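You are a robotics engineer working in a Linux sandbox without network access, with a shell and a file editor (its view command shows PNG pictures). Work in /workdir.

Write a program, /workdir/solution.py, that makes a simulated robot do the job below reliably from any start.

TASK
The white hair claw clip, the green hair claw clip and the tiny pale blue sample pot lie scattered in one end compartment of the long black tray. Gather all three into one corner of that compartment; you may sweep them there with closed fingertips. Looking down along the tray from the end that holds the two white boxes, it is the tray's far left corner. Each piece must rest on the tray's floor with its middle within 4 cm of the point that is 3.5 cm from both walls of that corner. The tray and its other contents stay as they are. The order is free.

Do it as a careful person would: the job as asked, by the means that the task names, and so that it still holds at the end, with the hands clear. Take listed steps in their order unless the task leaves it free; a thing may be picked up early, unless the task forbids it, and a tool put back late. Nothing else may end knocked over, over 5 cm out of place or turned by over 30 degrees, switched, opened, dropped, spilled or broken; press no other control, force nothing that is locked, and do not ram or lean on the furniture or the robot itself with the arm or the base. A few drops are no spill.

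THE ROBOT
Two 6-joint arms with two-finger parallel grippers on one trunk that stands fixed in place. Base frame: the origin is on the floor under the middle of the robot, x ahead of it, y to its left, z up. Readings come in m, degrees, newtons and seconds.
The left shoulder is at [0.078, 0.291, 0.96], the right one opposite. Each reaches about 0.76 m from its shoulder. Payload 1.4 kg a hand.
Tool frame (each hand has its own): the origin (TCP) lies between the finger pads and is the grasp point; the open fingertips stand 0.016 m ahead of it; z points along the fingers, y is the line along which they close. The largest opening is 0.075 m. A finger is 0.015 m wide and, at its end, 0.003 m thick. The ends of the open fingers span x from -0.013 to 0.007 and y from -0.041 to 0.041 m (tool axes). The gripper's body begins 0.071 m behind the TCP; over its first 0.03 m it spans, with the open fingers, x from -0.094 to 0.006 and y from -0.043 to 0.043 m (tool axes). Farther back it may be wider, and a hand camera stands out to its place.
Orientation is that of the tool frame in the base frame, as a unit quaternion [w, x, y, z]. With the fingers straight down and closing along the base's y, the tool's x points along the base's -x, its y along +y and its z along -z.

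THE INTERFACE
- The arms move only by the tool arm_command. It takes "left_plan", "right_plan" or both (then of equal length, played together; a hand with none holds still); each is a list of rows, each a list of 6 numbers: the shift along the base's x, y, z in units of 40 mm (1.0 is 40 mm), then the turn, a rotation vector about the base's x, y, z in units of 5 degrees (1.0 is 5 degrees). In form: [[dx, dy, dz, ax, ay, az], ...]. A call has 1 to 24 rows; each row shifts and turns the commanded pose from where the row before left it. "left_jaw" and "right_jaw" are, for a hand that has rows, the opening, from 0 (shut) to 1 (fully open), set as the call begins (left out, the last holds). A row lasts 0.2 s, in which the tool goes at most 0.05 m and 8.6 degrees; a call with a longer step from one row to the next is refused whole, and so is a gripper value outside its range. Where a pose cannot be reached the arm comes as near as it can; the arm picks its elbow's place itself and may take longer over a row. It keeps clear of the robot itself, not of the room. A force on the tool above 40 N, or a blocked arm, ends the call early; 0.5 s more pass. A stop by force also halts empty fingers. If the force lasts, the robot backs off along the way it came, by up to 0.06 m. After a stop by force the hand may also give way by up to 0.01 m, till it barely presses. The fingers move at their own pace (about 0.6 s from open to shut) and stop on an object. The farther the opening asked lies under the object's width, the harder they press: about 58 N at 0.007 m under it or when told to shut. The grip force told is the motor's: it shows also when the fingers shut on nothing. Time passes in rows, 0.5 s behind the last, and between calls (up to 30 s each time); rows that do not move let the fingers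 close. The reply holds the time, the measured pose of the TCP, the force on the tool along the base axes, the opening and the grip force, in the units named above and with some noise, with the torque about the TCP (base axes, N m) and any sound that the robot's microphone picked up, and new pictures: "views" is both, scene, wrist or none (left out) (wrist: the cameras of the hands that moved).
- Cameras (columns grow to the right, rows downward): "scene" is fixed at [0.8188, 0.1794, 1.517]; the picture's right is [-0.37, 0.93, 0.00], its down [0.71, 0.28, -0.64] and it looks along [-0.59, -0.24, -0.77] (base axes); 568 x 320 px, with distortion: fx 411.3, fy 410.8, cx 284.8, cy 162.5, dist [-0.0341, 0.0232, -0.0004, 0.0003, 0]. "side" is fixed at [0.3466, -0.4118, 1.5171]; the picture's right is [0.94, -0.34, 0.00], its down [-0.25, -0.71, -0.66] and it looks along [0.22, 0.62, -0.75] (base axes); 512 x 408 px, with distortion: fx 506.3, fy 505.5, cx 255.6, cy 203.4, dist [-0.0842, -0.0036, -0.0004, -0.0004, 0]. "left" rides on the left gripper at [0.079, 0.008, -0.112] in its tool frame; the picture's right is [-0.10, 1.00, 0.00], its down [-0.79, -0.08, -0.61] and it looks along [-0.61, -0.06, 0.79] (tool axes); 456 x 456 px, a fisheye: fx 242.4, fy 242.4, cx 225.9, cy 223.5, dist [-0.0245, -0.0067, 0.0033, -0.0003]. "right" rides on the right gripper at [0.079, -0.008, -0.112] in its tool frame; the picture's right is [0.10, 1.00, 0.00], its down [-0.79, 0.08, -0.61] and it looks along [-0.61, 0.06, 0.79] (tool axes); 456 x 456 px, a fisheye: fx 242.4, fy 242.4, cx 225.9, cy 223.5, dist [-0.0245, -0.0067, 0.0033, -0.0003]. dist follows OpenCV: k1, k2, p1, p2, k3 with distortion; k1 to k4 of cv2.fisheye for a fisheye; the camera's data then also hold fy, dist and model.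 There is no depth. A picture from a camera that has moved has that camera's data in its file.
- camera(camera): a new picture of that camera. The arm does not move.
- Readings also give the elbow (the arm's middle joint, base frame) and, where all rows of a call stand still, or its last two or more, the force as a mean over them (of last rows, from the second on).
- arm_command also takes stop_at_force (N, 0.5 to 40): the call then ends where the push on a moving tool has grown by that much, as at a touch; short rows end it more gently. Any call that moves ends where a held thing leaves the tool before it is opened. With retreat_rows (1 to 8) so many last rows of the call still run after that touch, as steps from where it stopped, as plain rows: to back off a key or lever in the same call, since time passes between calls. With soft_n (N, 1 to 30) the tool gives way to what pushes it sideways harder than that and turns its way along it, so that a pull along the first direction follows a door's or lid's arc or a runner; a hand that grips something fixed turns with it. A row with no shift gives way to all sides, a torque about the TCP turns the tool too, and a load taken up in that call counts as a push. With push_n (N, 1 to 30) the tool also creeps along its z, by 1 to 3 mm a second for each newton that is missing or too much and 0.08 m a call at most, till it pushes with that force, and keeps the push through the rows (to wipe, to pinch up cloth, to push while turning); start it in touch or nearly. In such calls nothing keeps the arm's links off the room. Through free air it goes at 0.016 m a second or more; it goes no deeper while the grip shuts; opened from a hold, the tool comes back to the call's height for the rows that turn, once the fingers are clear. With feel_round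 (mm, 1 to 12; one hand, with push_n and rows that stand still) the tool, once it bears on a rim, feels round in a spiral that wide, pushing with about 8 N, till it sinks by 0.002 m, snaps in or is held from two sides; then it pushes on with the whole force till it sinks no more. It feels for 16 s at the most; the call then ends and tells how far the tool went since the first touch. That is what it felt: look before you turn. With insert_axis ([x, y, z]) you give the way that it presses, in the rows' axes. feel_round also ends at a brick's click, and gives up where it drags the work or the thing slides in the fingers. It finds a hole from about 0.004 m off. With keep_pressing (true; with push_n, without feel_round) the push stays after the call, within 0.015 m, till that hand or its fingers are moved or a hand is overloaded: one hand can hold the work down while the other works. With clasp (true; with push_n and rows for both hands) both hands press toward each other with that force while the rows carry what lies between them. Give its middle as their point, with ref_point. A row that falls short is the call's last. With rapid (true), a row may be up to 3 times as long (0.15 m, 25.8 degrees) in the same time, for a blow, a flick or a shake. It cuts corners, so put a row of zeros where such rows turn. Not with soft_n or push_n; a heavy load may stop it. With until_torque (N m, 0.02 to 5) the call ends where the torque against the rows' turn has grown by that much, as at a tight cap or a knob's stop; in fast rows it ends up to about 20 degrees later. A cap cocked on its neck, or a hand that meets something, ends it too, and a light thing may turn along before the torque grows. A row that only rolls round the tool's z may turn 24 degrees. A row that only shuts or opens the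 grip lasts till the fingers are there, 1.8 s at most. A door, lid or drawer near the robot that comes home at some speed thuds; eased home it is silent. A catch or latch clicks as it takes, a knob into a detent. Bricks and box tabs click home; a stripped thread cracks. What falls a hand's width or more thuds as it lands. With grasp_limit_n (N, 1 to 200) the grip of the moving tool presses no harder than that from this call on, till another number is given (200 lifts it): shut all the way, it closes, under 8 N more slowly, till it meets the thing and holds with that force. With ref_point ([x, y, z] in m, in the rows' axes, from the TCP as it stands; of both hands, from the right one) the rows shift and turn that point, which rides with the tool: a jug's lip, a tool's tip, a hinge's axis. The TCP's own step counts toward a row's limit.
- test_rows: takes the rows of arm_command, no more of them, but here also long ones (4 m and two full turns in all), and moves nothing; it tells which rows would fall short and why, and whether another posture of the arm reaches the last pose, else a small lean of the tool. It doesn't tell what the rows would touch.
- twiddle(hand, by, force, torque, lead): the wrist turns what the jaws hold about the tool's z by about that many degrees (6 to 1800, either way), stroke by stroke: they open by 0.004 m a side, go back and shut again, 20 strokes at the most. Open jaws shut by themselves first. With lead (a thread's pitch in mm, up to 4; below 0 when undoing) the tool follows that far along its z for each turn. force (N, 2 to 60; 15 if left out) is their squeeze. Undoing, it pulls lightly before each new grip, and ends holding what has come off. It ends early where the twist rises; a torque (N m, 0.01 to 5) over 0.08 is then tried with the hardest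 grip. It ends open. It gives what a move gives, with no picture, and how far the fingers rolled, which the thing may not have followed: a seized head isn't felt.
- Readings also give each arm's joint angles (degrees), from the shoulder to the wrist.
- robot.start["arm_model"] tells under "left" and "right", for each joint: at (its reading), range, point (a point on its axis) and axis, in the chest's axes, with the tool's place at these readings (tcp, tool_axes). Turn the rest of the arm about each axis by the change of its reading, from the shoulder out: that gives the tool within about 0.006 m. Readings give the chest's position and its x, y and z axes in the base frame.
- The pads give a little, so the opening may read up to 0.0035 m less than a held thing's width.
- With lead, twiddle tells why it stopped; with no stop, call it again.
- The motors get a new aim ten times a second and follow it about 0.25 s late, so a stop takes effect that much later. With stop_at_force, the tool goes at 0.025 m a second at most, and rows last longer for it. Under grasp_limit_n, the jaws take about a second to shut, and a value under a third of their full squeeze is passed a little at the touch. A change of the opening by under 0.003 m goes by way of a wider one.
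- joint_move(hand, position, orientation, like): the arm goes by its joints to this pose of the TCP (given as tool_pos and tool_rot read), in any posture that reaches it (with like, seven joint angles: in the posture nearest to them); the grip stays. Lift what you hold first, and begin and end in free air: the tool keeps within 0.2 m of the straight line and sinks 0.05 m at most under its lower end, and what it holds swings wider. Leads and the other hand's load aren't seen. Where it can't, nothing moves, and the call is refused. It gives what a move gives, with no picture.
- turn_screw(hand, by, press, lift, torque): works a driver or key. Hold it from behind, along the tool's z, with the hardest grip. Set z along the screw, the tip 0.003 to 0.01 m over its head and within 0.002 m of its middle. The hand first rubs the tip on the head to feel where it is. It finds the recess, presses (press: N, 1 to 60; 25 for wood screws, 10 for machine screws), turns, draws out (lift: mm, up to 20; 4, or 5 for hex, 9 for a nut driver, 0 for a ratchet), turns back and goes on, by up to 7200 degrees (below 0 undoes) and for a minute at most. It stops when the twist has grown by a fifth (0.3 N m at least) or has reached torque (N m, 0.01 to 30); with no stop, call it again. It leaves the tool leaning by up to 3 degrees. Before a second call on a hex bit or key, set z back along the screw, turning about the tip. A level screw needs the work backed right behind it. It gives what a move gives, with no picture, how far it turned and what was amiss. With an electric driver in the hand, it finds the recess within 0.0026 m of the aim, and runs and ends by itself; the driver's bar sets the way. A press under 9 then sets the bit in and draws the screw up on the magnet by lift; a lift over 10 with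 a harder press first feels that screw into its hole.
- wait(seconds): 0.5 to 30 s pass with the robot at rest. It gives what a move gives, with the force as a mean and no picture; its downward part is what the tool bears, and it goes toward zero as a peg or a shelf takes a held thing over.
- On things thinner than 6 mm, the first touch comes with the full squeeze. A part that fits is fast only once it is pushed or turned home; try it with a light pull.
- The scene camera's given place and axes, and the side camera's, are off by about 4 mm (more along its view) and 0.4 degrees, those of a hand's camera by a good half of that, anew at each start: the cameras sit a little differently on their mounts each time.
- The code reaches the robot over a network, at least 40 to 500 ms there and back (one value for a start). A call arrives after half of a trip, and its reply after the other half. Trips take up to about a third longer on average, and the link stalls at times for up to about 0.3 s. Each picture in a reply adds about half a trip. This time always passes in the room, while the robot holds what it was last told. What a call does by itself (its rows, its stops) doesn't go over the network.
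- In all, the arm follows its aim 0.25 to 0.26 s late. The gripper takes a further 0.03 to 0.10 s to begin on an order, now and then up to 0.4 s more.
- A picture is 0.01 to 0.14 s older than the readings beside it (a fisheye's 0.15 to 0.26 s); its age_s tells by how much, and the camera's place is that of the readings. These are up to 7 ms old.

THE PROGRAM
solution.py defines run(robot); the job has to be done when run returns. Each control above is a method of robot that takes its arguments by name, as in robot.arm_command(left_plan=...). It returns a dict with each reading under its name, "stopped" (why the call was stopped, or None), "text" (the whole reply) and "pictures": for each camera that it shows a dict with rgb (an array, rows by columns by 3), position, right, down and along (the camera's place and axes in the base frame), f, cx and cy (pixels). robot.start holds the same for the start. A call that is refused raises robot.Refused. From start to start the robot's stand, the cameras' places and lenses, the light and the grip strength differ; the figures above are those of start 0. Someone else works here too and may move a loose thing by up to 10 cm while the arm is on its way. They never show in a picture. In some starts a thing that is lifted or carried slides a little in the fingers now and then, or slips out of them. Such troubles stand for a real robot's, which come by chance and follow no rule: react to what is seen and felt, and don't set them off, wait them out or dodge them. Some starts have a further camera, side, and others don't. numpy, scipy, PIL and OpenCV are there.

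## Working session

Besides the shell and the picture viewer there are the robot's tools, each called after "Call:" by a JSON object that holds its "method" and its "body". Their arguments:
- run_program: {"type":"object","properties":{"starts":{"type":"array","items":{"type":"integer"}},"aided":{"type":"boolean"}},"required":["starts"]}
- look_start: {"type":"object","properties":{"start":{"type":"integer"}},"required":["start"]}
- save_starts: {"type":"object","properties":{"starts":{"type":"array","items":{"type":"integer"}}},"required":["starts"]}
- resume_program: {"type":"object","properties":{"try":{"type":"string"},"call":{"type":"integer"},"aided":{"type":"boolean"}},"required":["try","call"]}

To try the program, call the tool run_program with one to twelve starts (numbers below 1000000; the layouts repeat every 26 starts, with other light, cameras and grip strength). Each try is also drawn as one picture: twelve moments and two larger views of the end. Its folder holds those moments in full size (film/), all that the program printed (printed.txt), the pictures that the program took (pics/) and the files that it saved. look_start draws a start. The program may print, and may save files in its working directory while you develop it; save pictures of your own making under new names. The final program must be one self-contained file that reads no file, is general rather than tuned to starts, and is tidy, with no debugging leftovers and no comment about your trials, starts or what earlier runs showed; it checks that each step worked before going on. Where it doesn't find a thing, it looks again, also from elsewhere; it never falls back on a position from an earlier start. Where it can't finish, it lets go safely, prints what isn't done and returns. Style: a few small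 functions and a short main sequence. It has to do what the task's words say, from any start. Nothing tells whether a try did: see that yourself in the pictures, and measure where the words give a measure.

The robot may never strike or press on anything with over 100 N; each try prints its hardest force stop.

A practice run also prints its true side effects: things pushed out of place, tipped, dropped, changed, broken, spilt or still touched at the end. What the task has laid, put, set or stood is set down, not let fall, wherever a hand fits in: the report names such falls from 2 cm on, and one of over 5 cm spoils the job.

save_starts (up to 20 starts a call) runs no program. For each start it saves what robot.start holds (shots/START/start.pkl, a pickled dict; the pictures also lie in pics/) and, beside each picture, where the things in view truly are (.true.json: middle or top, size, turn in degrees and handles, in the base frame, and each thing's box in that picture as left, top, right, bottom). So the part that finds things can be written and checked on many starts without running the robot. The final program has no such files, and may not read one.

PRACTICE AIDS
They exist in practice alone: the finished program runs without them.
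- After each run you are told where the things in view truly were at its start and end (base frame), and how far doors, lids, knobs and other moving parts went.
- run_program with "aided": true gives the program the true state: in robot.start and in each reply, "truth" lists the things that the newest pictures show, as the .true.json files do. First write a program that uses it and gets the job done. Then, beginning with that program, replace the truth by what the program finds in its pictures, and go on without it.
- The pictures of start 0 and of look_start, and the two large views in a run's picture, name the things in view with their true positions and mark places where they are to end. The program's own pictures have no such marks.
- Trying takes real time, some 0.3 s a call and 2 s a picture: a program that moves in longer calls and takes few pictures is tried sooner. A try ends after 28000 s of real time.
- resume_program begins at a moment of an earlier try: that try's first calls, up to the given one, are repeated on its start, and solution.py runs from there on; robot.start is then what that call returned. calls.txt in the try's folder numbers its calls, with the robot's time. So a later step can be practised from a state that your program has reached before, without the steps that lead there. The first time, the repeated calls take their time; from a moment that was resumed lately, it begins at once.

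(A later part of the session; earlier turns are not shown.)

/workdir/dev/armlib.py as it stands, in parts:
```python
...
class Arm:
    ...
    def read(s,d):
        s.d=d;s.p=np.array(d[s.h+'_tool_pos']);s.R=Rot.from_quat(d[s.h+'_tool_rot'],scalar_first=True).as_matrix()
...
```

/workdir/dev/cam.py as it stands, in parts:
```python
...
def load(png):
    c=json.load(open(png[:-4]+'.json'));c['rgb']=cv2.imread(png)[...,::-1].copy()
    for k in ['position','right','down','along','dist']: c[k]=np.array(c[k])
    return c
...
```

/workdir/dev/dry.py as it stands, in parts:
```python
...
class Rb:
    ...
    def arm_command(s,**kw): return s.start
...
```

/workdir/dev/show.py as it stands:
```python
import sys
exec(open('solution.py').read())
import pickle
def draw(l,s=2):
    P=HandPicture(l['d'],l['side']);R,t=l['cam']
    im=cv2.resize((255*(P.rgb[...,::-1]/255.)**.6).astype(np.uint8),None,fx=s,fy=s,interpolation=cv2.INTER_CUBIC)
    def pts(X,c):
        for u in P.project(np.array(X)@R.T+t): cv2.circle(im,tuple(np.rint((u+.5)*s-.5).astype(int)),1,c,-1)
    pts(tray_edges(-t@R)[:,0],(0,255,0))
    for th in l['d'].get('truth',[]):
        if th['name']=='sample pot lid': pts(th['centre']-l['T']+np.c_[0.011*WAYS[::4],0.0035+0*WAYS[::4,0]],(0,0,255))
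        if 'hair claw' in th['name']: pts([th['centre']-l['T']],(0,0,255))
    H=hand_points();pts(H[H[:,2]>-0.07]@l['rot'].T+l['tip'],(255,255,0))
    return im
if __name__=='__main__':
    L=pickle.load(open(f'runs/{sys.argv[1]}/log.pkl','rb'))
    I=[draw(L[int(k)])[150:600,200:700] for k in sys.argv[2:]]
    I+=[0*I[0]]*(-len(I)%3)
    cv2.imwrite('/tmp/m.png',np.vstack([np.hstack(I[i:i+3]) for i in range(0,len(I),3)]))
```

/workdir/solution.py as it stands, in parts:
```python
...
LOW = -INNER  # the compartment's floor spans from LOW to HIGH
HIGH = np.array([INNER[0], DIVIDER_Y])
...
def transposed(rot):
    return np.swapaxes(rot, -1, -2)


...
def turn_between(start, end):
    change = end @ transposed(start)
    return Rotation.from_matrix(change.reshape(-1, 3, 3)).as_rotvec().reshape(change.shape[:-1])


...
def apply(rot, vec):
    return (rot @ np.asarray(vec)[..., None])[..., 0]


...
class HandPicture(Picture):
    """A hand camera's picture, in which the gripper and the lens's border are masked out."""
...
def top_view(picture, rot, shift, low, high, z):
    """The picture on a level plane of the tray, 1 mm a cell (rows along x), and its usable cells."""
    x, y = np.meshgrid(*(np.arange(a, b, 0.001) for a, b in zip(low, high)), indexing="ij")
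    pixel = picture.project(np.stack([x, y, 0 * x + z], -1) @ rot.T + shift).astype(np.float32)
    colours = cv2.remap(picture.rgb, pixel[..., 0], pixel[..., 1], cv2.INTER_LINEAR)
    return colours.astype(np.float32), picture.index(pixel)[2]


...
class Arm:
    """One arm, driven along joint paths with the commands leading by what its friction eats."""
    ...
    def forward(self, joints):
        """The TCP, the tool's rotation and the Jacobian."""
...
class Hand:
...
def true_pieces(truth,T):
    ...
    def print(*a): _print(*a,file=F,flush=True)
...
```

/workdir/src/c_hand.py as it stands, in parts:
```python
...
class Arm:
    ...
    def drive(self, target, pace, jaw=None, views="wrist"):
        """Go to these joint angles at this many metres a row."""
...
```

View /tmp/m.png

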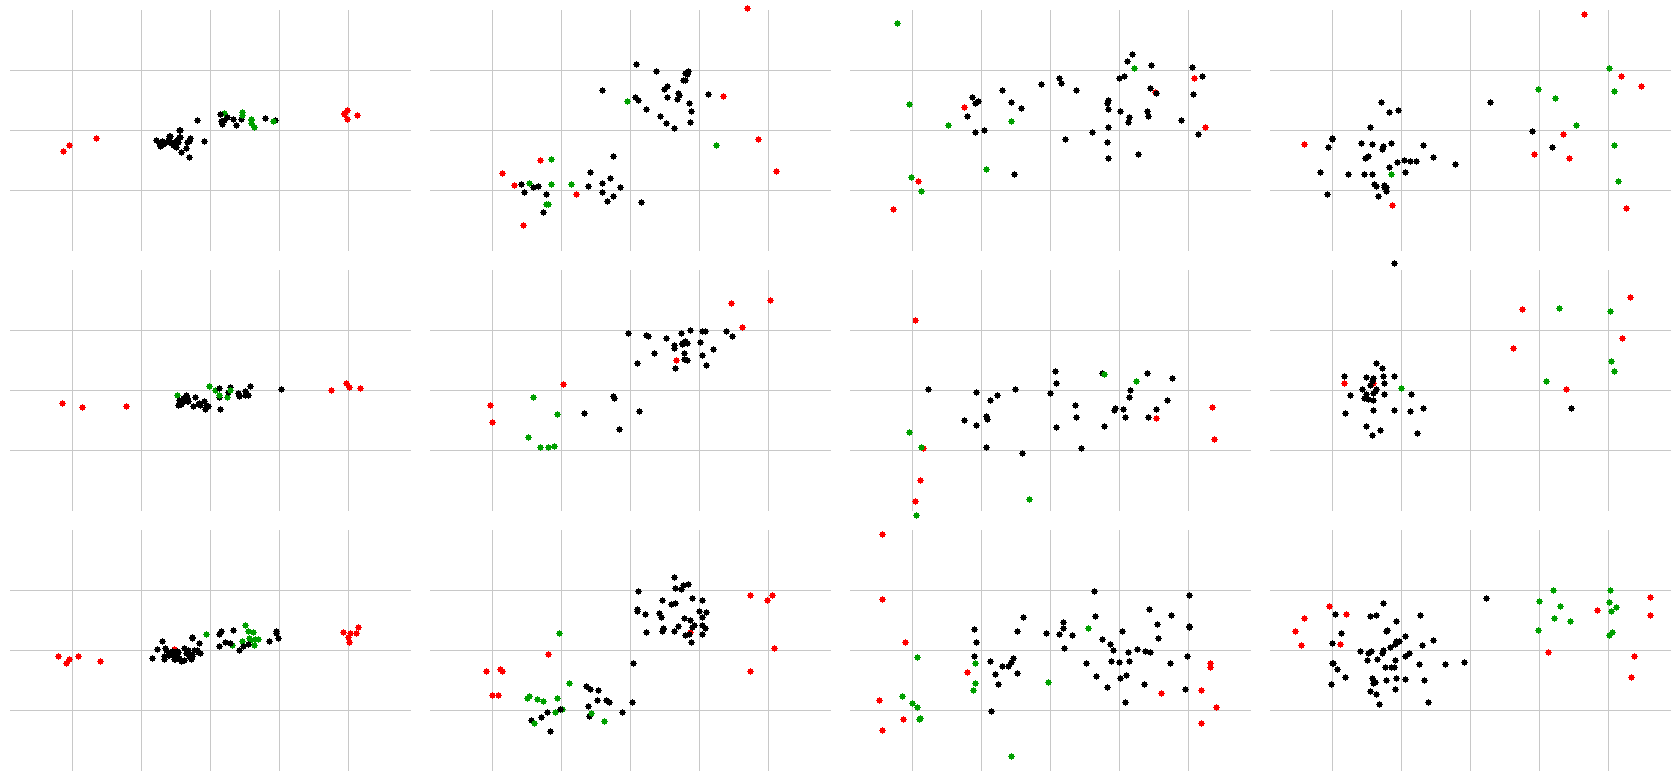

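```bash
cd /workdir && cat > dev/t11.py <<'E'
exec(open('solution.py').read())
np.set_printoptions(precision=2,suppress=True,linewidth=200)
for run,s in [('005',0),('005',1)]+[('006',s) for s in range(2,8)]:
    class R: start=pickle.load(open(f'shots/{s}/start.pkl','rb'))
    L=pickle.load(open(f'runs/{run}_start{s}/log.pkl','rb'));h=L[0]['side'];A=Arm(R,h)
    q=np.array([l['q'] for l in L]);a=np.array([l['aim'] for l in L]);dq=np.diff(q,axis=0);q=q[1:];a=a[1:]
    Ji=np.linalg.inv(A.forward(q)[2]);ok=abs(dq)>0.005
    def res(x): return a-q-x[:6]*np.sign(dq)-Ji@x[6:12]
    x=least_squares(lambda x:res(x)[ok]/0.003,np.zeros(12),loss='soft_l1',x_scale=0.01).x
    r=apply(A.forward(q)[2],res(x)*ok);g=ok[:,1:4].all(1)
    print(s,'W',np.degrees(x[:6]),'c',x[6:9]*1000,np.degrees(x[9:]),'| sd q',np.degrees([res(x)[ok[:,j],j].std() for j in range(6)]),'cart',r[g,:3].std(0)*1000,np.degrees(r[g,3:].std(0)))
    if s==4:
        for k in np.flatnonzero(g)[:26]: print('   ',k,L[k+1]['tag'],np.degrees(dq[k,1:4]),np.degrees((a-q)[k,1:4]),r[k,:3]*1000,np.degrees(r[k,3:]),np.degrees(q[k,2]).round(),L[k+1]['d'][h+'_contact_force'])
E
python3 dev/t11.py; sed -n 8,12p runs/006_start4/calls.txt | cut -c1-400
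```

```text
0 W [0.16 0.73 0.45 0.26 0.25 0.24] c [ 0.47  0.55 -0.12] [ 0.12 -0.05 -0.02] | sd q [0.09 0.23 0.36 0.38 0.22 0.14] cart [1.49 0.65 1.77] [0.21 0.33 0.11]
1 W [0.26 0.79 0.41 0.31 0.34 0.3 ] c [ 1.05 -0.18  0.54] [ 0.05 -0.13 -0.  ] | sd q [0.09 0.25 0.43 0.37 0.26 0.18] cart [0.73 0.7  1.47] [0.15 0.19 0.12]
2 W [0.2  0.74 0.1  0.31 0.25 0.33] c [-0.34 -0.54 -0.2 ] [-0.05 -0.04 -0.07] | sd q [0.06 0.42 0.87 0.58 0.28 0.19] cart [1.16 0.89 3.36] [0.23 0.36 0.17]
3 W [0.15 0.76 0.02 0.2  0.31 0.19] c [0.29 0.12 0.6 ] [-0.01 -0.08 -0.03] | sd q [0.07 0.37 0.57 0.42 0.17 0.14] cart [1.08 0.77 2.6 ] [0.25 0.34 0.14]
4 W [0.04 0.72 0.24 0.35 0.23 0.25] c [ 0.88 -0.76  1.7 ] [-0.07 -0.14 -0.2 ] | sd q [0.11 0.25 0.41 0.36 0.14 0.18] cart [1.09 0.85 2.04] [0.17 0.28 0.16]
    0 view [ 4.3  -6.84 -2.45] [ 1.05 -0.98  0.11] [ 0.28  2.46 -1.08] [0.07 0.19 0.23] 44.0 [-7.2, 1.5, -1.7]
    1 hover [-9.77 22.3  -6.67] [-0.55 -0.28  0.11] [-0.6   0.   -0.99] [ 0.04  0.38 -0.3 ] 66.0 [1.2, -1.1, -0.4]
    2  [ 1.6   5.88 -6.37] [ 0.67  0.18 -0.4 ] [-0.28  0.19 -0.99] [ 0.03  0.03 -0.14] 72.0 [-1.0, 2.2, 0.7]
    3  [ 0.56  1.39 -2.29] [ 0.75 -0.13  0.01] [-0.49  0.35 -0.35] [ 0.12  0.16 -0.  ] 74.0 [1.3, 0.1, 0.4]
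    4  [ 0.61  0.55 -1.23] [ 0.51  0.27 -0.34] [-0.64  0.45 -0.13] [ 0.01  0.01 -0.  ] 74.0 [0.6, -0.6, 1.4]
    5  [ 1.27 -1.16 -0.56] [ 0.41 -0.04 -0.73] [ 0.13 -0.09  0.06] [-0.18 -0.25  0.  ] 73.0 [-1.0, 0.2, 0.0]
    6  [ 0.54  0.89 -1.75] [ 0.95 -0.31  0.11] [-0.33  0.23 -1.13] [ 0.19  0.26 -0.05] 74.0 [-0.7, 0.7, 0.9]
    7  [ 0.56 -0.78 -2.76] [ 0.77 -0.5   0.08] [-0.87  1.28 -0.89] [ 0.4   0.22 -0.03] 73.0 [0.6, -0.5, 1.6]
    8  [ 0.42 -0.56 -1.99] [ 0.69 -0.09 -0.67] [-0.35  0.25 -1.87] [-0.02 -0.03  0.  ] 73.0 [-2.3, 0.7, 1.3]
    10  [ 0.66 -0.72 -2.58] [ 0.78 -0.17 -0.77] [-0.03 -0.32 -2.16] [-0.14 -0.04 -0.03] 72.0 [-5.0, 3.5, 1.3]
    11  [ 3.04 -5.8   2.92] [ 0.9   0.01 -0.31] [-0.05  0.03 -3.84] [-0.04 -0.06 -0.  ] 66.0 [-4.3, 3.4, 2.1]
    12 up [-1.98  1.79 -0.96] [-0.95  0.15  0.02] [-1.22  0.87  0.42] [ 0.13  0.19 -0.  ] 68.0 [5.5, -3.1, -1.6]
    13 up [-2.9  -7.17 11.2 ] [-0.78 -0.96  0.47] [ 1.46 -1.03  2.7 ] [-0.29 -0.41  0.  ] 61.0 [-4.9, 3.3, -2.2]
    14 view [ 10.79 -26.78  21.25] [ 1.49 -2.41  1.54] [-0.06 -0.44  1.32] [-0.31  0.15  0.48] 34.0 [-3.8, 4.5, -1.2]
    15 hover [-10.6   24.24   0.41] [-0.26 -0.83  0.7 ] [ 2.64  1.43 -1.03] [ 0.2  -0.21  0.39] 58.0 [6.1, -4.2, 0.4]
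    16  [ 2.49  3.43 -6.67] [ 0.98 -0.33  0.23] [-1.19  0.66 -1.28] [0.2  0.37 0.11] 62.0 [-0.3, -0.4, 2.2]
    17  [ 0.73  1.22 -1.84] [ 1.   -0.45  0.36] [-0.52  1.53 -0.78] [0.11 0.4  0.11] 63.0 [0.5, 0.9, 1.2]
    20  [ 0.31  1.14 -1.81] [ 0.85 -0.33  0.22] [-0.96  0.48 -0.31] [ 0.11  0.22 -0.08] 65.0 [-1.2, 0.8, 1.7]
    23  [ 0.6  -0.82 -2.51] [ 0.6  -0.44 -0.34] [0.25 0.44 0.11] [ 0.08 -0.25  0.02] 65.0 [-6.0, 2.4, 0.5]
    26  [ 0.63 -0.81 -2.29] [ 0.81 -0.95  0.45] [-0.8   0.53  0.46] [0.15 0.28 0.11] 64.0 [-2.5, 0.9, 1.1]
    28 up [-2.45 -8.59 10.95] [-0.12 -2.09  1.31] [ 1.66 -0.86  2.02] [-0.08 -0.15  0.  ] 55.0 [4.7, -2.1, -0.4]
    29 view [ 0.45 -7.58 16.06] [ 0.49 -1.51  0.87] [2.74 2.05 6.19] [-0.18 -0.83  0.23] 48.0 [-1.3, 0.8, -1.2]
    30 hover [-0.9   3.49  2.52] [ 0.09 -0.47  0.02] [ 2.18 -1.41 -5.21] [-0.24 -0.07 -0.29] 51.0 [-2.1, 2.4, -0.8]
    31  [ 1.25  4.99 -5.45] [ 0.98 -0.18 -0.09] [-0.44  0.59 -1.89] [0.06 0.22 0.06] 56.0 [-1.3, 0.6, 2.0]
    32  [ 0.44  2.61 -3.16] [ 0.35  0.28 -0.07] [-1.44  0.91  1.08] [0.04 0.06 0.  ] 59.0 [6.2, -4.0, 0.6]
    35  [ 1.13 -1.16 -0.44] [ 0.97 -0.59 -0.31] [ 0.01 -0.01 -2.18] [0.03 0.05 0.  ] 61.0 [-4.1, 2.6, 0.2]
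5 W [0.2  0.79 0.21 0.27 0.35 0.27] c [ 0.91 -0.04  0.89] [ 0.01 -0.03 -0.04] | sd q [0.06 0.37 0.59 0.39 0.16 0.16] cart [0.81 0.54 1.68] [0.18 0.23 0.11]
6 W [0.16 0.72 0.16 0.27 0.34 0.35] c [0.23 0.48 2.37] [-0.03 -0.19 -0.06] | sd q [0.09 0.37 0.53 0.41 0.2  0.18] cart [1.23 0.81 2.78] [0.2  0.38 0.15]
7 W [ 0.23  0.77 -0.04  0.1   0.31  0.27] c [-0.1   0.52  2.28] [ 0.11 -0.27  0.06] | sd q [0.07 0.32 0.34 0.33 0.18 0.15] cart [0.98 0.75 3.04] [0.29 0.34 0.13]
8 44.0 s arm_command
9 46.2 s arm_command
10 48.4 s arm_command
11 50.6 s arm_command
12 53.0 s arm_command
```

```bash
cd /workdir && cat > dev/t12.py <<'E'
exec(open('solution.py').read())
np.set_printoptions(precision=2,suppress=True,linewidth=200)
KP=np.array([80,80,80,10,10,10.])
for run,s in [('006',4)]:
    class R: start=pickle.load(open(f'shots/{s}/start.pkl','rb'))
    L=pickle.load(open(f'runs/{run}_start{s}/log.pkl','rb'));h=L[0]['side'];A=Arm(R,h)
    q=np.array([l['q'] for l in L]);a=np.array([l['aim'] for l in L]);J=A.forward(q)[2]
    W=np.array([l['d'][h+'_contact_force']+l['d'][h+'_moment'] for l in L]);tau=-apply(transposed(J),W)
    for k in range(1,34):
        lead=tau[k]/KP;p1,r1,_=A.forward(q[k]+lead);p0,r0,_=A.forward(a[k])
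        print(k,L[k]['tag'].ljust(5),np.degrees(q[k]-q[k-1])[1:4].round(1),'mine',np.degrees(a[k]-q[k])[:4],'tau',tau[k,:4],'true-mine',((p1-p0)*1000).round(1),np.degrees(turn_between(r0,r1)).round(1))
E
python3 dev/t12.py | sed 's/  */ /g'
```

```text
1 view [ 4.3 -6.8 -2.5] mine [-0.27 1.05 -0.98 0.11] tau [-0.83 -1.22 -2. -1.78] true-mine [45.2 -9.1 34.1] [ -3.8 -12.1 2.6]
2 hover [-9.8 22.3 -6.7] mine [ 0.02 -0.55 -0.28 0.11] tau [-0.17 -0.09 0.29 0.35] true-mine [-7.7 9. -6.1] [2. 1.9 1.1]
3 [ 1.6 5.9 -6.4] mine [ 0.04 0.67 0.18 -0.4 ] tau [ 0.78 0.08 -0.44 -0.49] true-mine [ 7.2 -14.7 6.9] [-3. -2.1 -1. ]
4 [ 0.6 1.4 -2.3] mine [-0.07 0.75 -0.13 0.01] tau [0.35 0.25 0.35 0.19] true-mine [-6.7 -1.1 1.6] [-0.1 1.2 -0.3]
5 [ 0.6 0.6 -1.2] mine [-0.14 0.51 0.27 -0.34] tau [-0.11 0.71 0.6 0.2 ] true-mine [-6.7 2.5 -1.7] [0.5 1.6 0.1]
6 [ 1.3 -1.2 -0.6] mine [-0.19 0.41 -0.04 -0.73] tau [-0.16 -0.17 -0.33 -0.27] true-mine [ 4.9 -2.8 6.1] [-0.5 -1.5 -0.2]
7 [ 0.5 0.9 -1.7] mine [-0.33 0.95 -0.31 0.11] tau [ 0.17 0.26 -0.09 -0.23] true-mine [ 3.1 -7.4 5.4] [-1.3 -1.5 -0.4]
8 [ 0.6 -0.8 -2.8] mine [-0.13 0.77 -0.5 0.08] tau [-0.08 0.82 0.63 0.19] true-mine [-8.6 3.3 -4.1] [0.5 1.8 0.2]
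9 [ 0.4 -0.6 -2. ] mine [-0.12 0.69 -0.09 -0.67] tau [-0.24 0.26 -0.39 -0.53] true-mine [10.3 -5.4 7.7] [-1.4 -2.7 0. ]
10 [ 0.4 0. -3.2] mine [-0.27 0.74 0.12 -0.6 ] tau [ 0.31 0.16 -0.94 -0.96] true-mine [ 17.9 -21.1 14.9] [-3.9 -4.8 -2. ]
11 [ 0.7 -0.7 -2.6] mine [-0.25 0.78 -0.17 -0.77] tau [ 0.37 -0.19 -1.48 -1.31] true-mine [ 24. -26.1 22.7] [-5.1 -6.7 -2.2]
12 [ 3. -5.8 2.9] mine [-0.11 0.9 0.01 -0.31] tau [ 0.45 0.35 -0.95 -1.09] true-mine [ 19.8 -23.9 16.8] [-4.9 -5.3 -2. ]
13 up [-2. 1.8 -1. ] mine [-0.01 -0.95 0.15 0.02] tau [-0.07 -0.04 1.32 1.29] true-mine [-29.2 22.5 -18.8] [5.2 7.3 1.7]
14 up [-2.9 -7.2 11.2] mine [-0.09 -0.78 -0.96 0.47] tau [ 0.3 -1.51 -2.11 -1.42] true-mine [ 28.7 -22.8 20.1] [-4.6 -8.1 -1.7]
15 view [ 10.8 -26.8 21.3] mine [-0.01 1.49 -2.41 1.54] tau [ 0.67 -0.93 -1.45 -1.42] true-mine [ 25.3 -29.8 21.4] [-6.9 -7.8 -2.1]
16 hover [-10.6 24.2 0.4] mine [-0.22 -0.26 -0.83 0.7 ] tau [0.1 0.65 1.85 1.65] true-mine [-41.4 20.7 -11.3] [ 5.6 9.8 -2. ]
17 [ 2.5 3.4 -6.7] mine [-0.23 0.98 -0.33 0.23] tau [-0.26 0.98 0.52 -0.03] true-mine [-0.1 2.8 -2.2] [ 0.9 -0.4 -0.1]
18 [ 0.7 1.2 -1.8] mine [-0.1 1. -0.45 0.36] tau [0.41 0.54 0.3 0. ] true-mine [-2.6 -3.1 2.3] [-0.3 -0.1 -0. ]
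19 [ 0. 1.4 -1.7] mine [-0.1 0.44 -0.01 -0.08] tau [0.51 0.49 0.55 0.28] true-mine [-10.2 0.5 -0.6] [ 0.7 1.8 -0.6]
20 [ 1.1 0. -0.7] mine [-0.1 0.57 0.32 -0.36] tau [0.24 0.82 0.78 0.35] true-mine [-10.3 4.6 -1.6] [ 1.7 2. -0.6]
21 [ 0.3 1.1 -1.8] mine [-0.19 0.85 -0.33 0.22] tau [-0.04 0.57 -0.02 -0.34] true-mine [ 7.3 -3.6 1.7] [-0.5 -2.2 0.2]
22 [-0.1 0. -2.5] mine [-0.14 -0.66 -0.62 -0.05] tau [-0.36 -0.43 0.39 0.61] true-mine [-16.9 10.4 -7.6] [ 2.4 4.1 -0.3]
23 [-0.4 0.2 -2.5] mine [-0.27 -0.39 -0.98 -0.17] tau [ 0.16 -0.7 -0.5 -0.16] true-mine [-3.1 -5.1 -0.5] [-0.9 0.3 -0.2]
24 [ 0.6 -0.8 -2.5] mine [-0.24 0.6 -0.44 -0.34] tau [-0.77 -0.61 -1.73 -1.45] true-mine [ 38. -12.8 20.3] [-3.8 -8.7 2.4]
25 [ 0.2 0.2 -3.1] mine [-0.19 0.6 -0.25 0.21] tau [0.21 0.42 0.43 0.2 ] true-mine [-7.3 -0.2 -0.6] [ 0.4 1.1 -0.6]
26 [ 0.1 -0.2 -2.5] mine [-0.32 0.89 -1.06 0.14] tau [-0.61 -0.93 -1.78 -1.36] true-mine [ 34.5 -13.1 25.5] [-4. -8.6 1.9]
27 [ 0.6 -0.8 -2.3] mine [-0.26 0.81 -0.95 0.45] tau [-0.32 0.23 -0.41 -0.51] true-mine [11.7 -3.6 5.8] [-1. -3.2 0.9]
28 up [-1.1 -0.2 2. ] mine [-0.12 -0.41 -1.82 1.36] tau [ 0.5 -0.72 -0.17 0.18] true-mine [-10.9 -4.2 -6.3] [-0.7 1.7 -1.2]
29 up [-2.4 -8.6 11. ] mine [-0.08 -0.12 -2.09 1.31] tau [0.53 0.13 1.07 1.12] true-mine [-33.8 8.9 -20.4] [ 2.9 7.5 -2.1]
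30 view [ 0.4 -7.6 16.1] mine [-0.29 0.49 -1.51 0.87] tau [ 0.05 -0.65 -0.65 -0.38] true-mine [ 7.5 -7.9 5.5] [-1.7 -2.5 0.1]
31 hover [-0.9 3.5 2.5] mine [ 0.04 0.09 -0.47 0.02] tau [ 0.47 -0.49 -0.83 -0.66] true-mine [ 12. -13.4 2.6] [-3.1 -3.2 -0.2]
32 [ 1.3 5. -5.5] mine [ 0.01 0.98 -0.18 -0.09] tau [-0.04 0.68 0.04 -0.44] true-mine [ 8.4 -6.2 1.6] [-1.8 -2.1 -0.1]
33 [ 0.4 2.6 -3.2] mine [ 0.02 0.35 0.28 -0.07] tau [-0.02 0.99 2.07 1.69] true-mine [-41.2 24.2 3.8] [6. 9.9 1.4]
```

```bash
cd /workdir && cat > dev/exp4.py <<'E'

import pickle
def run(robot):
    np.set_printoptions(precision=2,suppress=True,linewidth=200)
    A=Arm(robot,'right');F=open('trace.txt','w')
    A.drive(np.radians([25,48,55,72,90,20]),0.03,views='none')
    def go(dq,n,ease=False,rest=1):
        u=np.linspace(0,1,n+1);u=np.sin(u*np.pi/2)**2 if ease else u
        Q=A.aim+np.r_[u,[1]*rest][:,None]*np.radians(dq);p,r,_=A.forward(Q);A.aim=Q[-1]
        d=robot.arm_command(right_plan=np.hstack([np.diff(p,axis=0)/.04,np.degrees(turn_between(r[:-1],r[1:]))/5]).tolist())
        print(dq,n,'E' if ease else '-',rest,np.degrees(A.aim)-np.delete(d['right_joint angles'],2),file=F,flush=True)
    for k in range(2): go([0]*6,1,rest=4)
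    for k in range(5): go([0,0,0,-3,0,0],5)
    for k in range(4): go([0,0,0,-3,0,0],5,True)
    for k in range(2): go([0]*6,1,rest=4)
    for k in range(4): go([0,0,-2,0,0,0],3)
    for k in range(4): go([0,0,-2,0,0,0],6,True)
    for k in range(8): go([0,0,-0.15,0,0,0],1)
    for k in range(2): go([0]*6,1,rest=4)
    for k in range(3): go([0,-3,6,0,0,0],6,True)
    for k in range(3): go([0,-3,6,0,0,0],3)
    for k in range(3): go([0,3,-6,3,0,0],6,True)
    for k in range(3): go([0,3,-6,3,0,0],3)
E
cat src/a_vision.py src/b_tray.py src/c_hand.py src/d_plan.py dev/exp4.py > solution.py
```

```text
(no output)
```

Call:
{"method": "run_program", "body": {"starts": [5], "aided": true}}

```text
start 5: the program ran to its end; ended at 77 s after 44 calls; force stops 0; side effects: none; picture: runs/007_start5/film.png
truly, at the start (base frame, m): lift-out tray lash compartment top [0.5, -0.069, 0.803], turned -90.0 degrees; hair claw clip middle [0.459, -0.095, 0.816], turned -90.0 degrees; hair claw clip middle [0.453, -0.049, 0.815], turned -90.0 degrees; hair claw jaw middle [0.47, -0.095, 0.813], turned to -0.0 degrees (shut 0.0, open 50.0); hoop earring middle [0.463, 0.045, 0.805], turned -80.0 degrees; blotting sheet box middle [0.466, 0.169, 0.814], turned -91.0 degrees; hair claw jaw middle [0.463, -0.049, 0.812], turned to -0.0 degrees (shut 0.0, open 50.0); lift-out tray middle [0.5, 0.05, 0.826], turned -90.0 degrees; sample pot lid middle [0.5, -0.039, 0.814], turned -90.0 degrees; earring card middle [0.528, 0.05, 0.803], turned -76.0 degrees; hoop earring middle [0.531, 0.054, 0.805], turned 180.0 degrees; nail gem box middle [0.534, 0.169, 0.814], turned -89.0 degrees
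truly, at the end (base frame, m): sample pot middle [0.5, -0.039, 0.808], turned -90.0 degrees; lift-out tray lash compartment top [0.5, -0.069, 0.803], turned -90.0 degrees; hair claw clip middle [0.459, -0.095, 0.816], turned -90.0 degrees; hair claw clip middle [0.453, -0.049, 0.815], turned -90.0 degrees; sample pot lid middle [0.5, -0.039, 0.814], turned -90.0 degrees; hair claw jaw middle [0.47, -0.095, 0.813], turned to -0.0 degrees (shut 0.0, open 50.0); hair claw jaw middle [0.463, -0.049, 0.812], turned to -0.0 degrees (shut 0.0, open 50.0); lift-out tray middle [0.5, 0.05, 0.826], turned -90.0 degrees; earring card middle [0.528, 0.05, 0.803], turned -76.0 degrees; hoop earring middle [0.531, 0.054, 0.805], turned 180.0 degrees; hoop earring middle [0.463, 0.045, 0.805], turned -80.0 degrees; bronzer compact lid middle [0.69, 0.0, 0.813], turned to -0.0 degrees (shut 0.0, open 120.0); bronzer compact middle [0.69, 0.0, 0.804], turned -90.0 degrees; nail gem box middle [0.534, 0.169, 0.814], turned -89.0 degrees; brow gel cap middle [0.78, -0.009, 0.808], turned 90.0 degrees; rinsing bowl middle [0.69, 0.14, 0.828], turned -90.0 degrees
truly, parts that move: hair claw jaw turns from 0 (shut) to 50 (open) degrees: -0 at the start, -0 to -0 on the way, -0 at the end; hair claw jaw turns from 0 (shut) to 50 (open) degrees: -0 at the start, -0 to -0 on the way, -0 at the end; bronzer compact lid turns from 0 (shut) to 120 (open) degrees: -0 at the start, -0 to -0 on the way, -0 at the end
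```

```bash
cd /workdir && sed 's/  */ /g;s/, /,/g' runs/007_start5/trace.txt
```

```text
[0,0,0,0,0,0] 1 - 4 [-0.2 0.5 -0.2 -0.3 0.3 -0.35]
[0,0,0,0,0,0] 1 - 4 [-0.2 0.5 -0.1 -0.3 0.3 -0.35]
[0,0,0,-3,0,0] 5 - 1 [-0.1 0.4 -0.2 -0.1 0.2 -0.15]
[0,0,0,-3,0,0] 5 - 1 [-0.2 0.3 0.1 -0.3 0.1 -0.15]
[0,0,0,-3,0,0] 5 - 1 [-0.2 0.2 -0.2 -0.5 0. -0.15]
[0,0,0,-3,0,0] 5 - 1 [-0.1 0.1 0.5 -0.6 0. -0.15]
[0,0,0,-3,0,0] 5 - 1 [-0.1 0. 0.7 -1. 0. -0.15]
[0,0,0,-3,0,0] 5 E 1 [-0.1 0. 0.2 -0.5 0. -0.15]
[0,0,0,-3,0,0] 5 E 1 [-0.1 0. 0.4 -0.9 0. -0.15]
[0,0,0,-3,0,0] 5 E 1 [-0.1 -0.1 0.4 -0.8 -0.1 -0.05]
[0,0,0,-3,0,0] 5 E 1 [-0.1 -0.1 0.4 -0.5 -0.1 -0.05]
[0,0,0,0,0,0] 1 - 4 [-0.1 -0.1 0.4 -0.5 -0.1 -0.05]
[0,0,0,0,0,0] 1 - 4 [-0.1 -0.1 0.4 -0.5 -0.1 -0.05]
[0,0,-2,0,0,0] 3 - 1 [-0.1 0. -0.1 -0.3 -0.1 -0.05]
[0,0,-2,0,0,0] 3 - 1 [-0.1 0.1 0.4 -0.6 0. -0.05]
[0,0,-2,0,0,0] 3 - 1 [-0.1 0.1 -0. -0.4 0. 0.05]
[0,0,-2,0,0,0] 3 - 1 [-0.1 -0.2 0.9 -0.7 -0.1 -0.05]
[0,0,-2,0,0,0] 6 E 1 [-0.1 -0.2 0.1 -0.1 0. -0.05]
[0,0,-2,0,0,0] 6 E 1 [-0.1 -0.1 0.3 -0.3 0. -0.05]
[0,0,-2,0,0,0] 6 E 1 [-0.1 -0.4 0.3 -0.5 -0.1 -0.05]
[0,0,-2,0,0,0] 6 E 1 [-0.1 -0.3 0.4 -0.5 -0.2 -0.05]
[0,0,-0.15,0,0,0] 1 - 1 [-0.1 -0.2 0.55 -0.6 -0.1 -0.15]
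[0,0,-0.15,0,0,0] 1 - 1 [-0.1 -0.4 1.2 -0.8 -0.1 -0.15]
[0,0,-0.15,0,0,0] 1 - 1 [-0.1 -0.3 0.95 -0.8 -0.1 -0.05]
[0,0,-0.15,0,0,0] 1 - 1 [-0.1 -0.4 1.4 -1.2 -0.1 -0.05]
[0,0,-0.15,0,0,0] 1 - 1 [-0.1 -0.4 0.75 -0.7 -0.1 -0.05]
[0,0,-0.15,0,0,0] 1 - 1 [-0.1 -0.4 0.5 -0.4 -0.2 -0.15]
[0,0,-0.15,0,0,0] 1 - 1 [-0.2 -0.4 1.25 -0.9 -0.1 -0.05]
[0,0,-0.15,0,0,0] 1 - 1 [-0.1 -0.4 1. -0.8 -0.2 -0.05]
[0,0,0,0,0,0] 1 - 4 [-0.1 -0.4 1. -0.8 -0.2 -0.05]
[0,0,0,0,0,0] 1 - 4 [-0.1 -0.4 1. -0.8 -0.2 -0.05]
[0,-3,6,0,0,0] 6 E 1 [-0.1 -0.4 0.3 -0.1 -0.1 -0.05]
[0,-3,6,0,0,0] 6 E 1 [-0.1 -0.6 0.4 -0.5 -0.1 -0.05]
[0,-3,6,0,0,0] 6 E 1 [-0.1 -1.1 0.2 -0.2 -0.1 -0.05]
[0,-3,6,0,0,0] 3 - 1 [-0.1 -1.1 0.4 0.1 0. -0.05]
[0,-3,6,0,0,0] 3 - 1 [-0.1 -1.1 0.7 -0.1 0. -0.05]
[0,-3,6,0,0,0] 3 - 1 [-0.1 -1.1 0.7 -0.4 0. -0.05]
[0,3,-6,3,0,0] 6 E 1 [-0.1 0.5 -0.6 0.3 0. -0.05]
[0,3,-6,3,0,0] 6 E 1 [-0.1 0.4 -0.2 0.1 0. -0.05]
[0,3,-6,3,0,0] 6 E 1 [-0.1 0.2 0.2 -0.1 0. -0.05]
[0,3,-6,3,0,0] 3 - 1 [-0.1 0.5 -0.2 0.1 0. -0.05]
[0,3,-6,3,0,0] 3 - 1 [-0.1 0.3 0.2 -0.1 0. -0.05]
[0,3,-6,3,0,0] 3 - 1 [-0.1 0.1 0.6 -0.3 0. 0.05]
```

```bash
cd /workdir && cat > dev/t13.py <<'E'
exec(open('solution.py').read())
np.set_printoptions(precision=2,suppress=True,linewidth=200)
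D=[]
for run,s in [('005',0),('005',1)]+[('006',s) for s in range(2,8)]:
    class R: start=pickle.load(open(f'shots/{s}/start.pkl','rb'))
    L=pickle.load(open(f'runs/{run}_start{s}/log.pkl','rb'));h=L[0]['side'];A=Arm(R,h)
    q=np.array([l['q'] for l in L]);a=np.array([l['aim'] for l in L]);D.append((run,q,a,A.forward(q)[2],[l['tag'] for l in L],np.array([l['tip']-l['want']-l['err'][:3]+m['err'][:3] for l,m in zip(L,L[:1]+L)])))
for W in([.17,.75,.4,.3,.3,.27],[.17,.75,.25,.3,.3,.27],[.17,.7,.1,.25,.3,.27]):
  for g in(0,.15,.3,.5,.8):
    o={'005':[],'006':[]}
    for run,q,a,J,tag,miss in D:
        off=np.zeros(6)
        for k in range(1,len(q)):
            dq=q[k]-q[k-1];r=(a[k]-q[k]-off-np.radians(W)*np.sign(dq))*(abs(dq)>0.002)
            off+=g*r/max(1,abs(r).max()/0.01)
            if tag[k]=='' and (abs(dq[1:3])>0.005).all(): o[run].append(np.r_[(J[k]@r)[:3],miss[k]]*1000)
    print(W[2],g,[np.sqrt(np.mean(np.square(v),0)) for v in o.values()])
E
python3 dev/t13.py
```

```text
0.4 0 [array([1.73, 1.06, 1.49, 1.71, 1.02, 1.49]), array([1.34, 1.08, 2.19, 1.31, 1.  , 2.02])]
0.4 0.15 [array([1.44, 0.91, 1.35, 1.71, 1.02, 1.49]), array([1.23, 1.  , 1.71, 1.31, 1.  , 2.02])]
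0.4 0.3 [array([1.47, 0.88, 1.3 , 1.71, 1.02, 1.49]), array([1.32, 1.04, 1.82, 1.31, 1.  , 2.02])]
0.4 0.5 [array([1.54, 0.87, 1.32, 1.71, 1.02, 1.49]), array([1.42, 1.11, 1.98, 1.31, 1.  , 2.02])]
0.4 0.8 [array([1.67, 0.93, 1.43, 1.71, 1.02, 1.49]), array([1.57, 1.23, 2.24, 1.31, 1.  , 2.02])]
0.25 0 [array([1.99, 1.  , 1.5 , 1.71, 1.02, 1.49]), array([1.11, 0.94, 1.84, 1.31, 1.  , 2.02])]
0.25 0.15 [array([1.72, 0.86, 1.25, 1.71, 1.02, 1.49]), array([1.05, 0.9 , 1.55, 1.31, 1.  , 2.02])]
0.25 0.3 [array([1.7 , 0.82, 1.16, 1.71, 1.02, 1.49]), array([1.12, 0.93, 1.66, 1.31, 1.  , 2.02])]
0.25 0.5 [array([1.71, 0.8 , 1.14, 1.71, 1.02, 1.49]), array([1.2 , 0.99, 1.78, 1.31, 1.  , 2.02])]
0.25 0.8 [array([1.76, 0.84, 1.27, 1.71, 1.02, 1.49]), array([1.32, 1.09, 2.01, 1.31, 1.  , 2.02])]
0.1 0 [array([2.26, 1.06, 1.67, 1.71, 1.02, 1.49]), array([1.17, 0.94, 1.67, 1.31, 1.  , 2.02])]
0.1 0.15 [array([2.04, 0.94, 1.48, 1.71, 1.02, 1.49]), array([1.15, 0.93, 1.71, 1.31, 1.  , 2.02])]
0.1 0.3 [array([1.99, 0.9 , 1.37, 1.71, 1.02, 1.49]), array([1.19, 0.95, 1.8 , 1.31, 1.  , 2.02])]
0.1 0.5 [array([1.95, 0.85, 1.27, 1.71, 1.02, 1.49]), array([1.22, 0.98, 1.85, 1.31, 1.  , 2.02])]
0.1 0.8 [array([1.94, 0.86, 1.31, 1.71, 1.02, 1.49]), array([1.27, 1.04, 1.97, 1.31, 1.  , 2.02])]
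```

```bash
cd /workdir && cat src/a_vision.py src/b_tray.py src/c_hand.py src/d_plan.py dev/exp3.py > solution.py; python3 dev/show.py 006_start2 23 24 25 26 27 28
```

```text
Traceback (most recent call last):
  File "/workdir/dev/show.py", line 17, in <module>
    I=[draw(L[int(k)])[150:600,200:700] for k in sys.argv[2:]]
       ~~~~^^^^^^^^^^^
  File "/workdir/dev/show.py", line 13, in draw
    H=hand_points();pts(H[H[:,2]>-0.07]@l['rot'].T+l['tip'],(255,255,0))
TypeError: hand_points() missing 1 required positional argument: 'rot'
```

View /tmp/m.png

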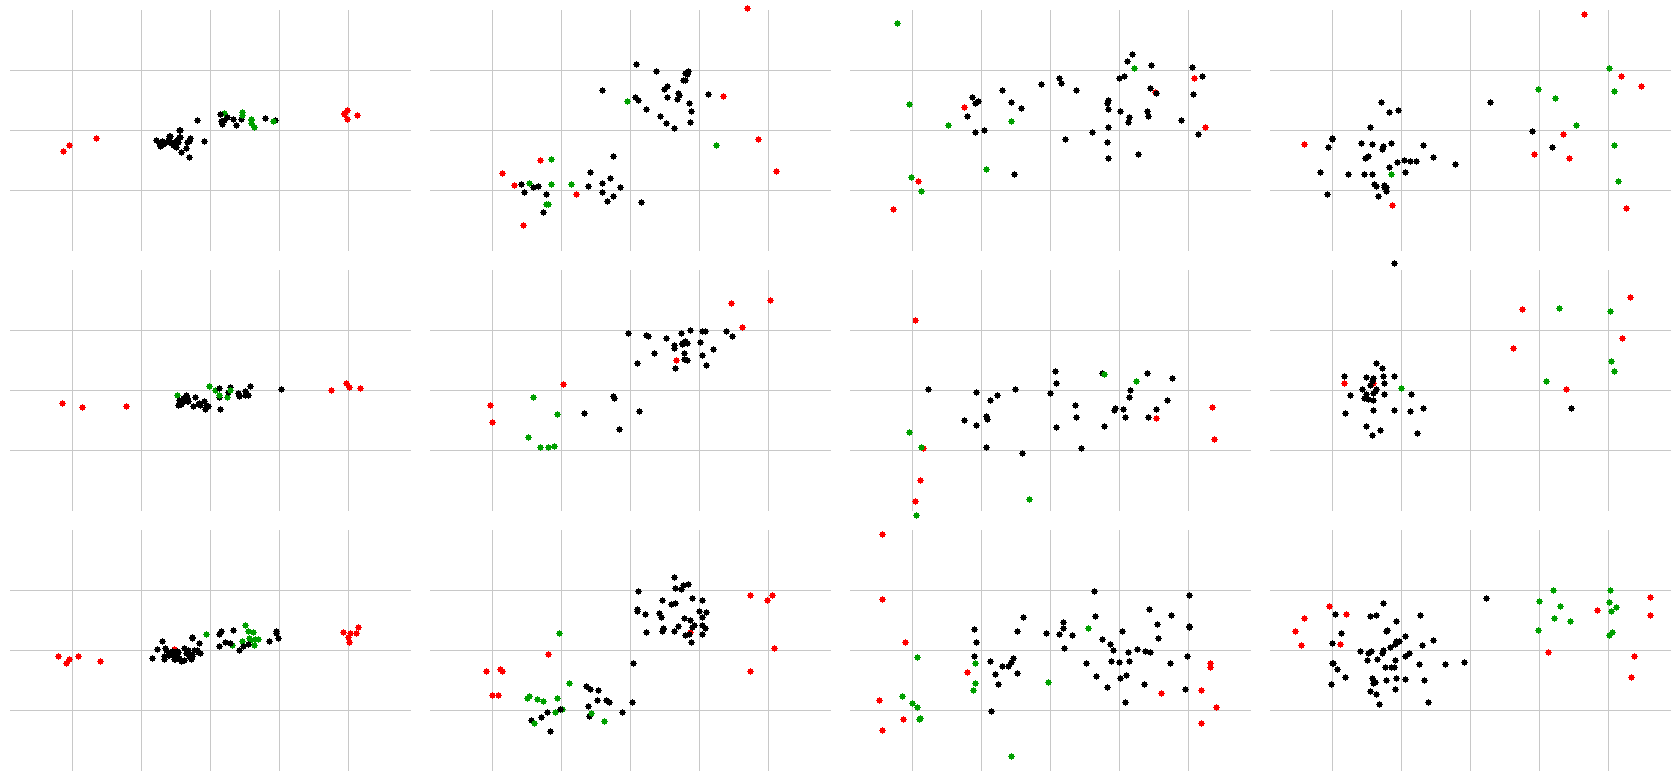

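```bash
cd /workdir && sed -i 's/H=hand_points();/H=hand_points(np.eye(3));/; s/\[150:600,200:700\]/[250:700,150:650]/' dev/show.py && python3 dev/show.py 006_start2 23 26 27
```

```text
(no output)
```

View /tmp/m.png

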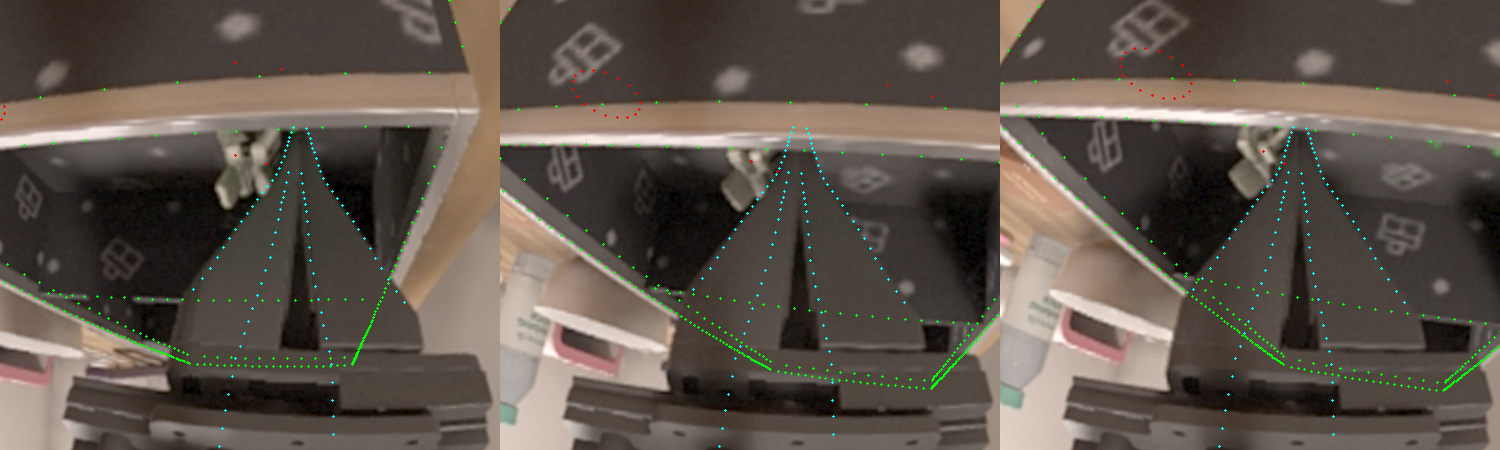

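```bash
cd /workdir && cat > dev/collect.py <<'E'
import pickle,glob
V=[]
for f in sorted(glob.glob('runs/*/log.pkl')):
    if int(f[5:8])<6: continue
    for k,l in enumerate(pickle.load(open(f,'rb'))):
        if l['tag'] in('view','hover'): l['id']=f'{f[5:-8]}:{k}';V.append(l)
pickle.dump(V,open('dev/views.pkl','wb'));print(len(V))
E
python3 dev/collect.py; cat > dev/t14.py <<'E'
exec(open('solution.py').read())
V=[l for l in pickle.load(open('dev/views.pkl','rb')) if l['tag']=='view'];I=[]
for l in V[::2][:18]:
    P=HandPicture(l['d'],l['side']);c,seen=top_view(P,*l['cam'],LOW-.01,HIGH+.01,0.013);c[~seen]=(90,0,0)
    pcs=true_pieces(l['d']['truth'],l['T']);o=l['id']+f" p75 {np.percentile(P.grey[P.usable>0],75):.0f} floor {np.median(c[10:-10,10:-10],(0,1))}"
    for p in sorted(pcs,key=lambda p:p.name):
        i,j=np.rint((p.middle-LOW+.01)*1000).astype(int);o+=f" {p.name} {np.median(c[i-7:i+8,j-7:j+8],(0,1))}"
    print(o.replace('.',''))
    I.append(cv2.resize((255*(c[...,::-1]/255)**.7).astype(np.uint8),None,fx=2.2,fy=2.2,interpolation=cv2.INTER_CUBIC))
I+=[0*I[0]]*(-len(I)%6)
cv2.imwrite('/tmp/m.png',np.vstack([np.hstack(I[i:i+6]) for i in range(0,len(I),6)]))
E
python3 dev/t14.py | sed 's/  */ /g'
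```

```text
58
006_start2:1 p75 109 floor [31 28 25] green [35 91 30] pot [171 160 177] white [119 105 86]
006_start2:31 p75 114 floor [33 29 26] green [36 83 30] pot [127 118 133] white [145 132 111]
006_start2:57 p75 115 floor [32 28 25] green [37 94 32] pot [127 118 133] white [138 124 105]
006_start3:16 p75 109 floor [28 28 28] green [30 88 33] pot [131 134 163] white [98 97 89]
006_start3:40 p75 111 floor [27 27 28] green [34 94 37] pot [130 135 162] white [99 97 90]
006_start3:64 p75 121 floor [31 31 31] green [29 89 33] pot [123 127 154] white [145 143 129]
006_start4:15 p75 99 floor [23 24 24] green [28 85 31] pot [108 112 138] white [111 111 101]
006_start4:44 p75 105 floor [23 25 25] green [24 66 27] pot [108 112 137] white [96 96 87]
006_start5:15 p75 117 floor [33 34 33] green [ 34 103 38] pot [129 134 159] white [125 124 109]
006_start5:43 p75 124 floor [32 32 31] green [30 89 33] pot [118 122 145] white [144 143 129]
006_start6:1 p75 112 floor [29 30 27] green [34 99 34] pot [165 170 191] white [114 112 95]
006_start6:30 p75 124 floor [32 32 30] green [30 93 31] pot [123 126 143] white [147 146 124]
006_start6:54 p75 114 floor [29 29 26] green [27 81 28] pot [108 112 128] white [135 134 114]
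006_start7:1 p75 113 floor [30 29 26] green [32 96 32] pot [160 156 174] white [105 98 84]
006_start7:30 p75 127 floor [32 31 28] green [33 95 32] pot [129 127 143] white [135 128 110]
006_start7:55 p75 119 floor [31 30 27] green [31 91 30] pot [123 121 136] white [138 130 107]
```

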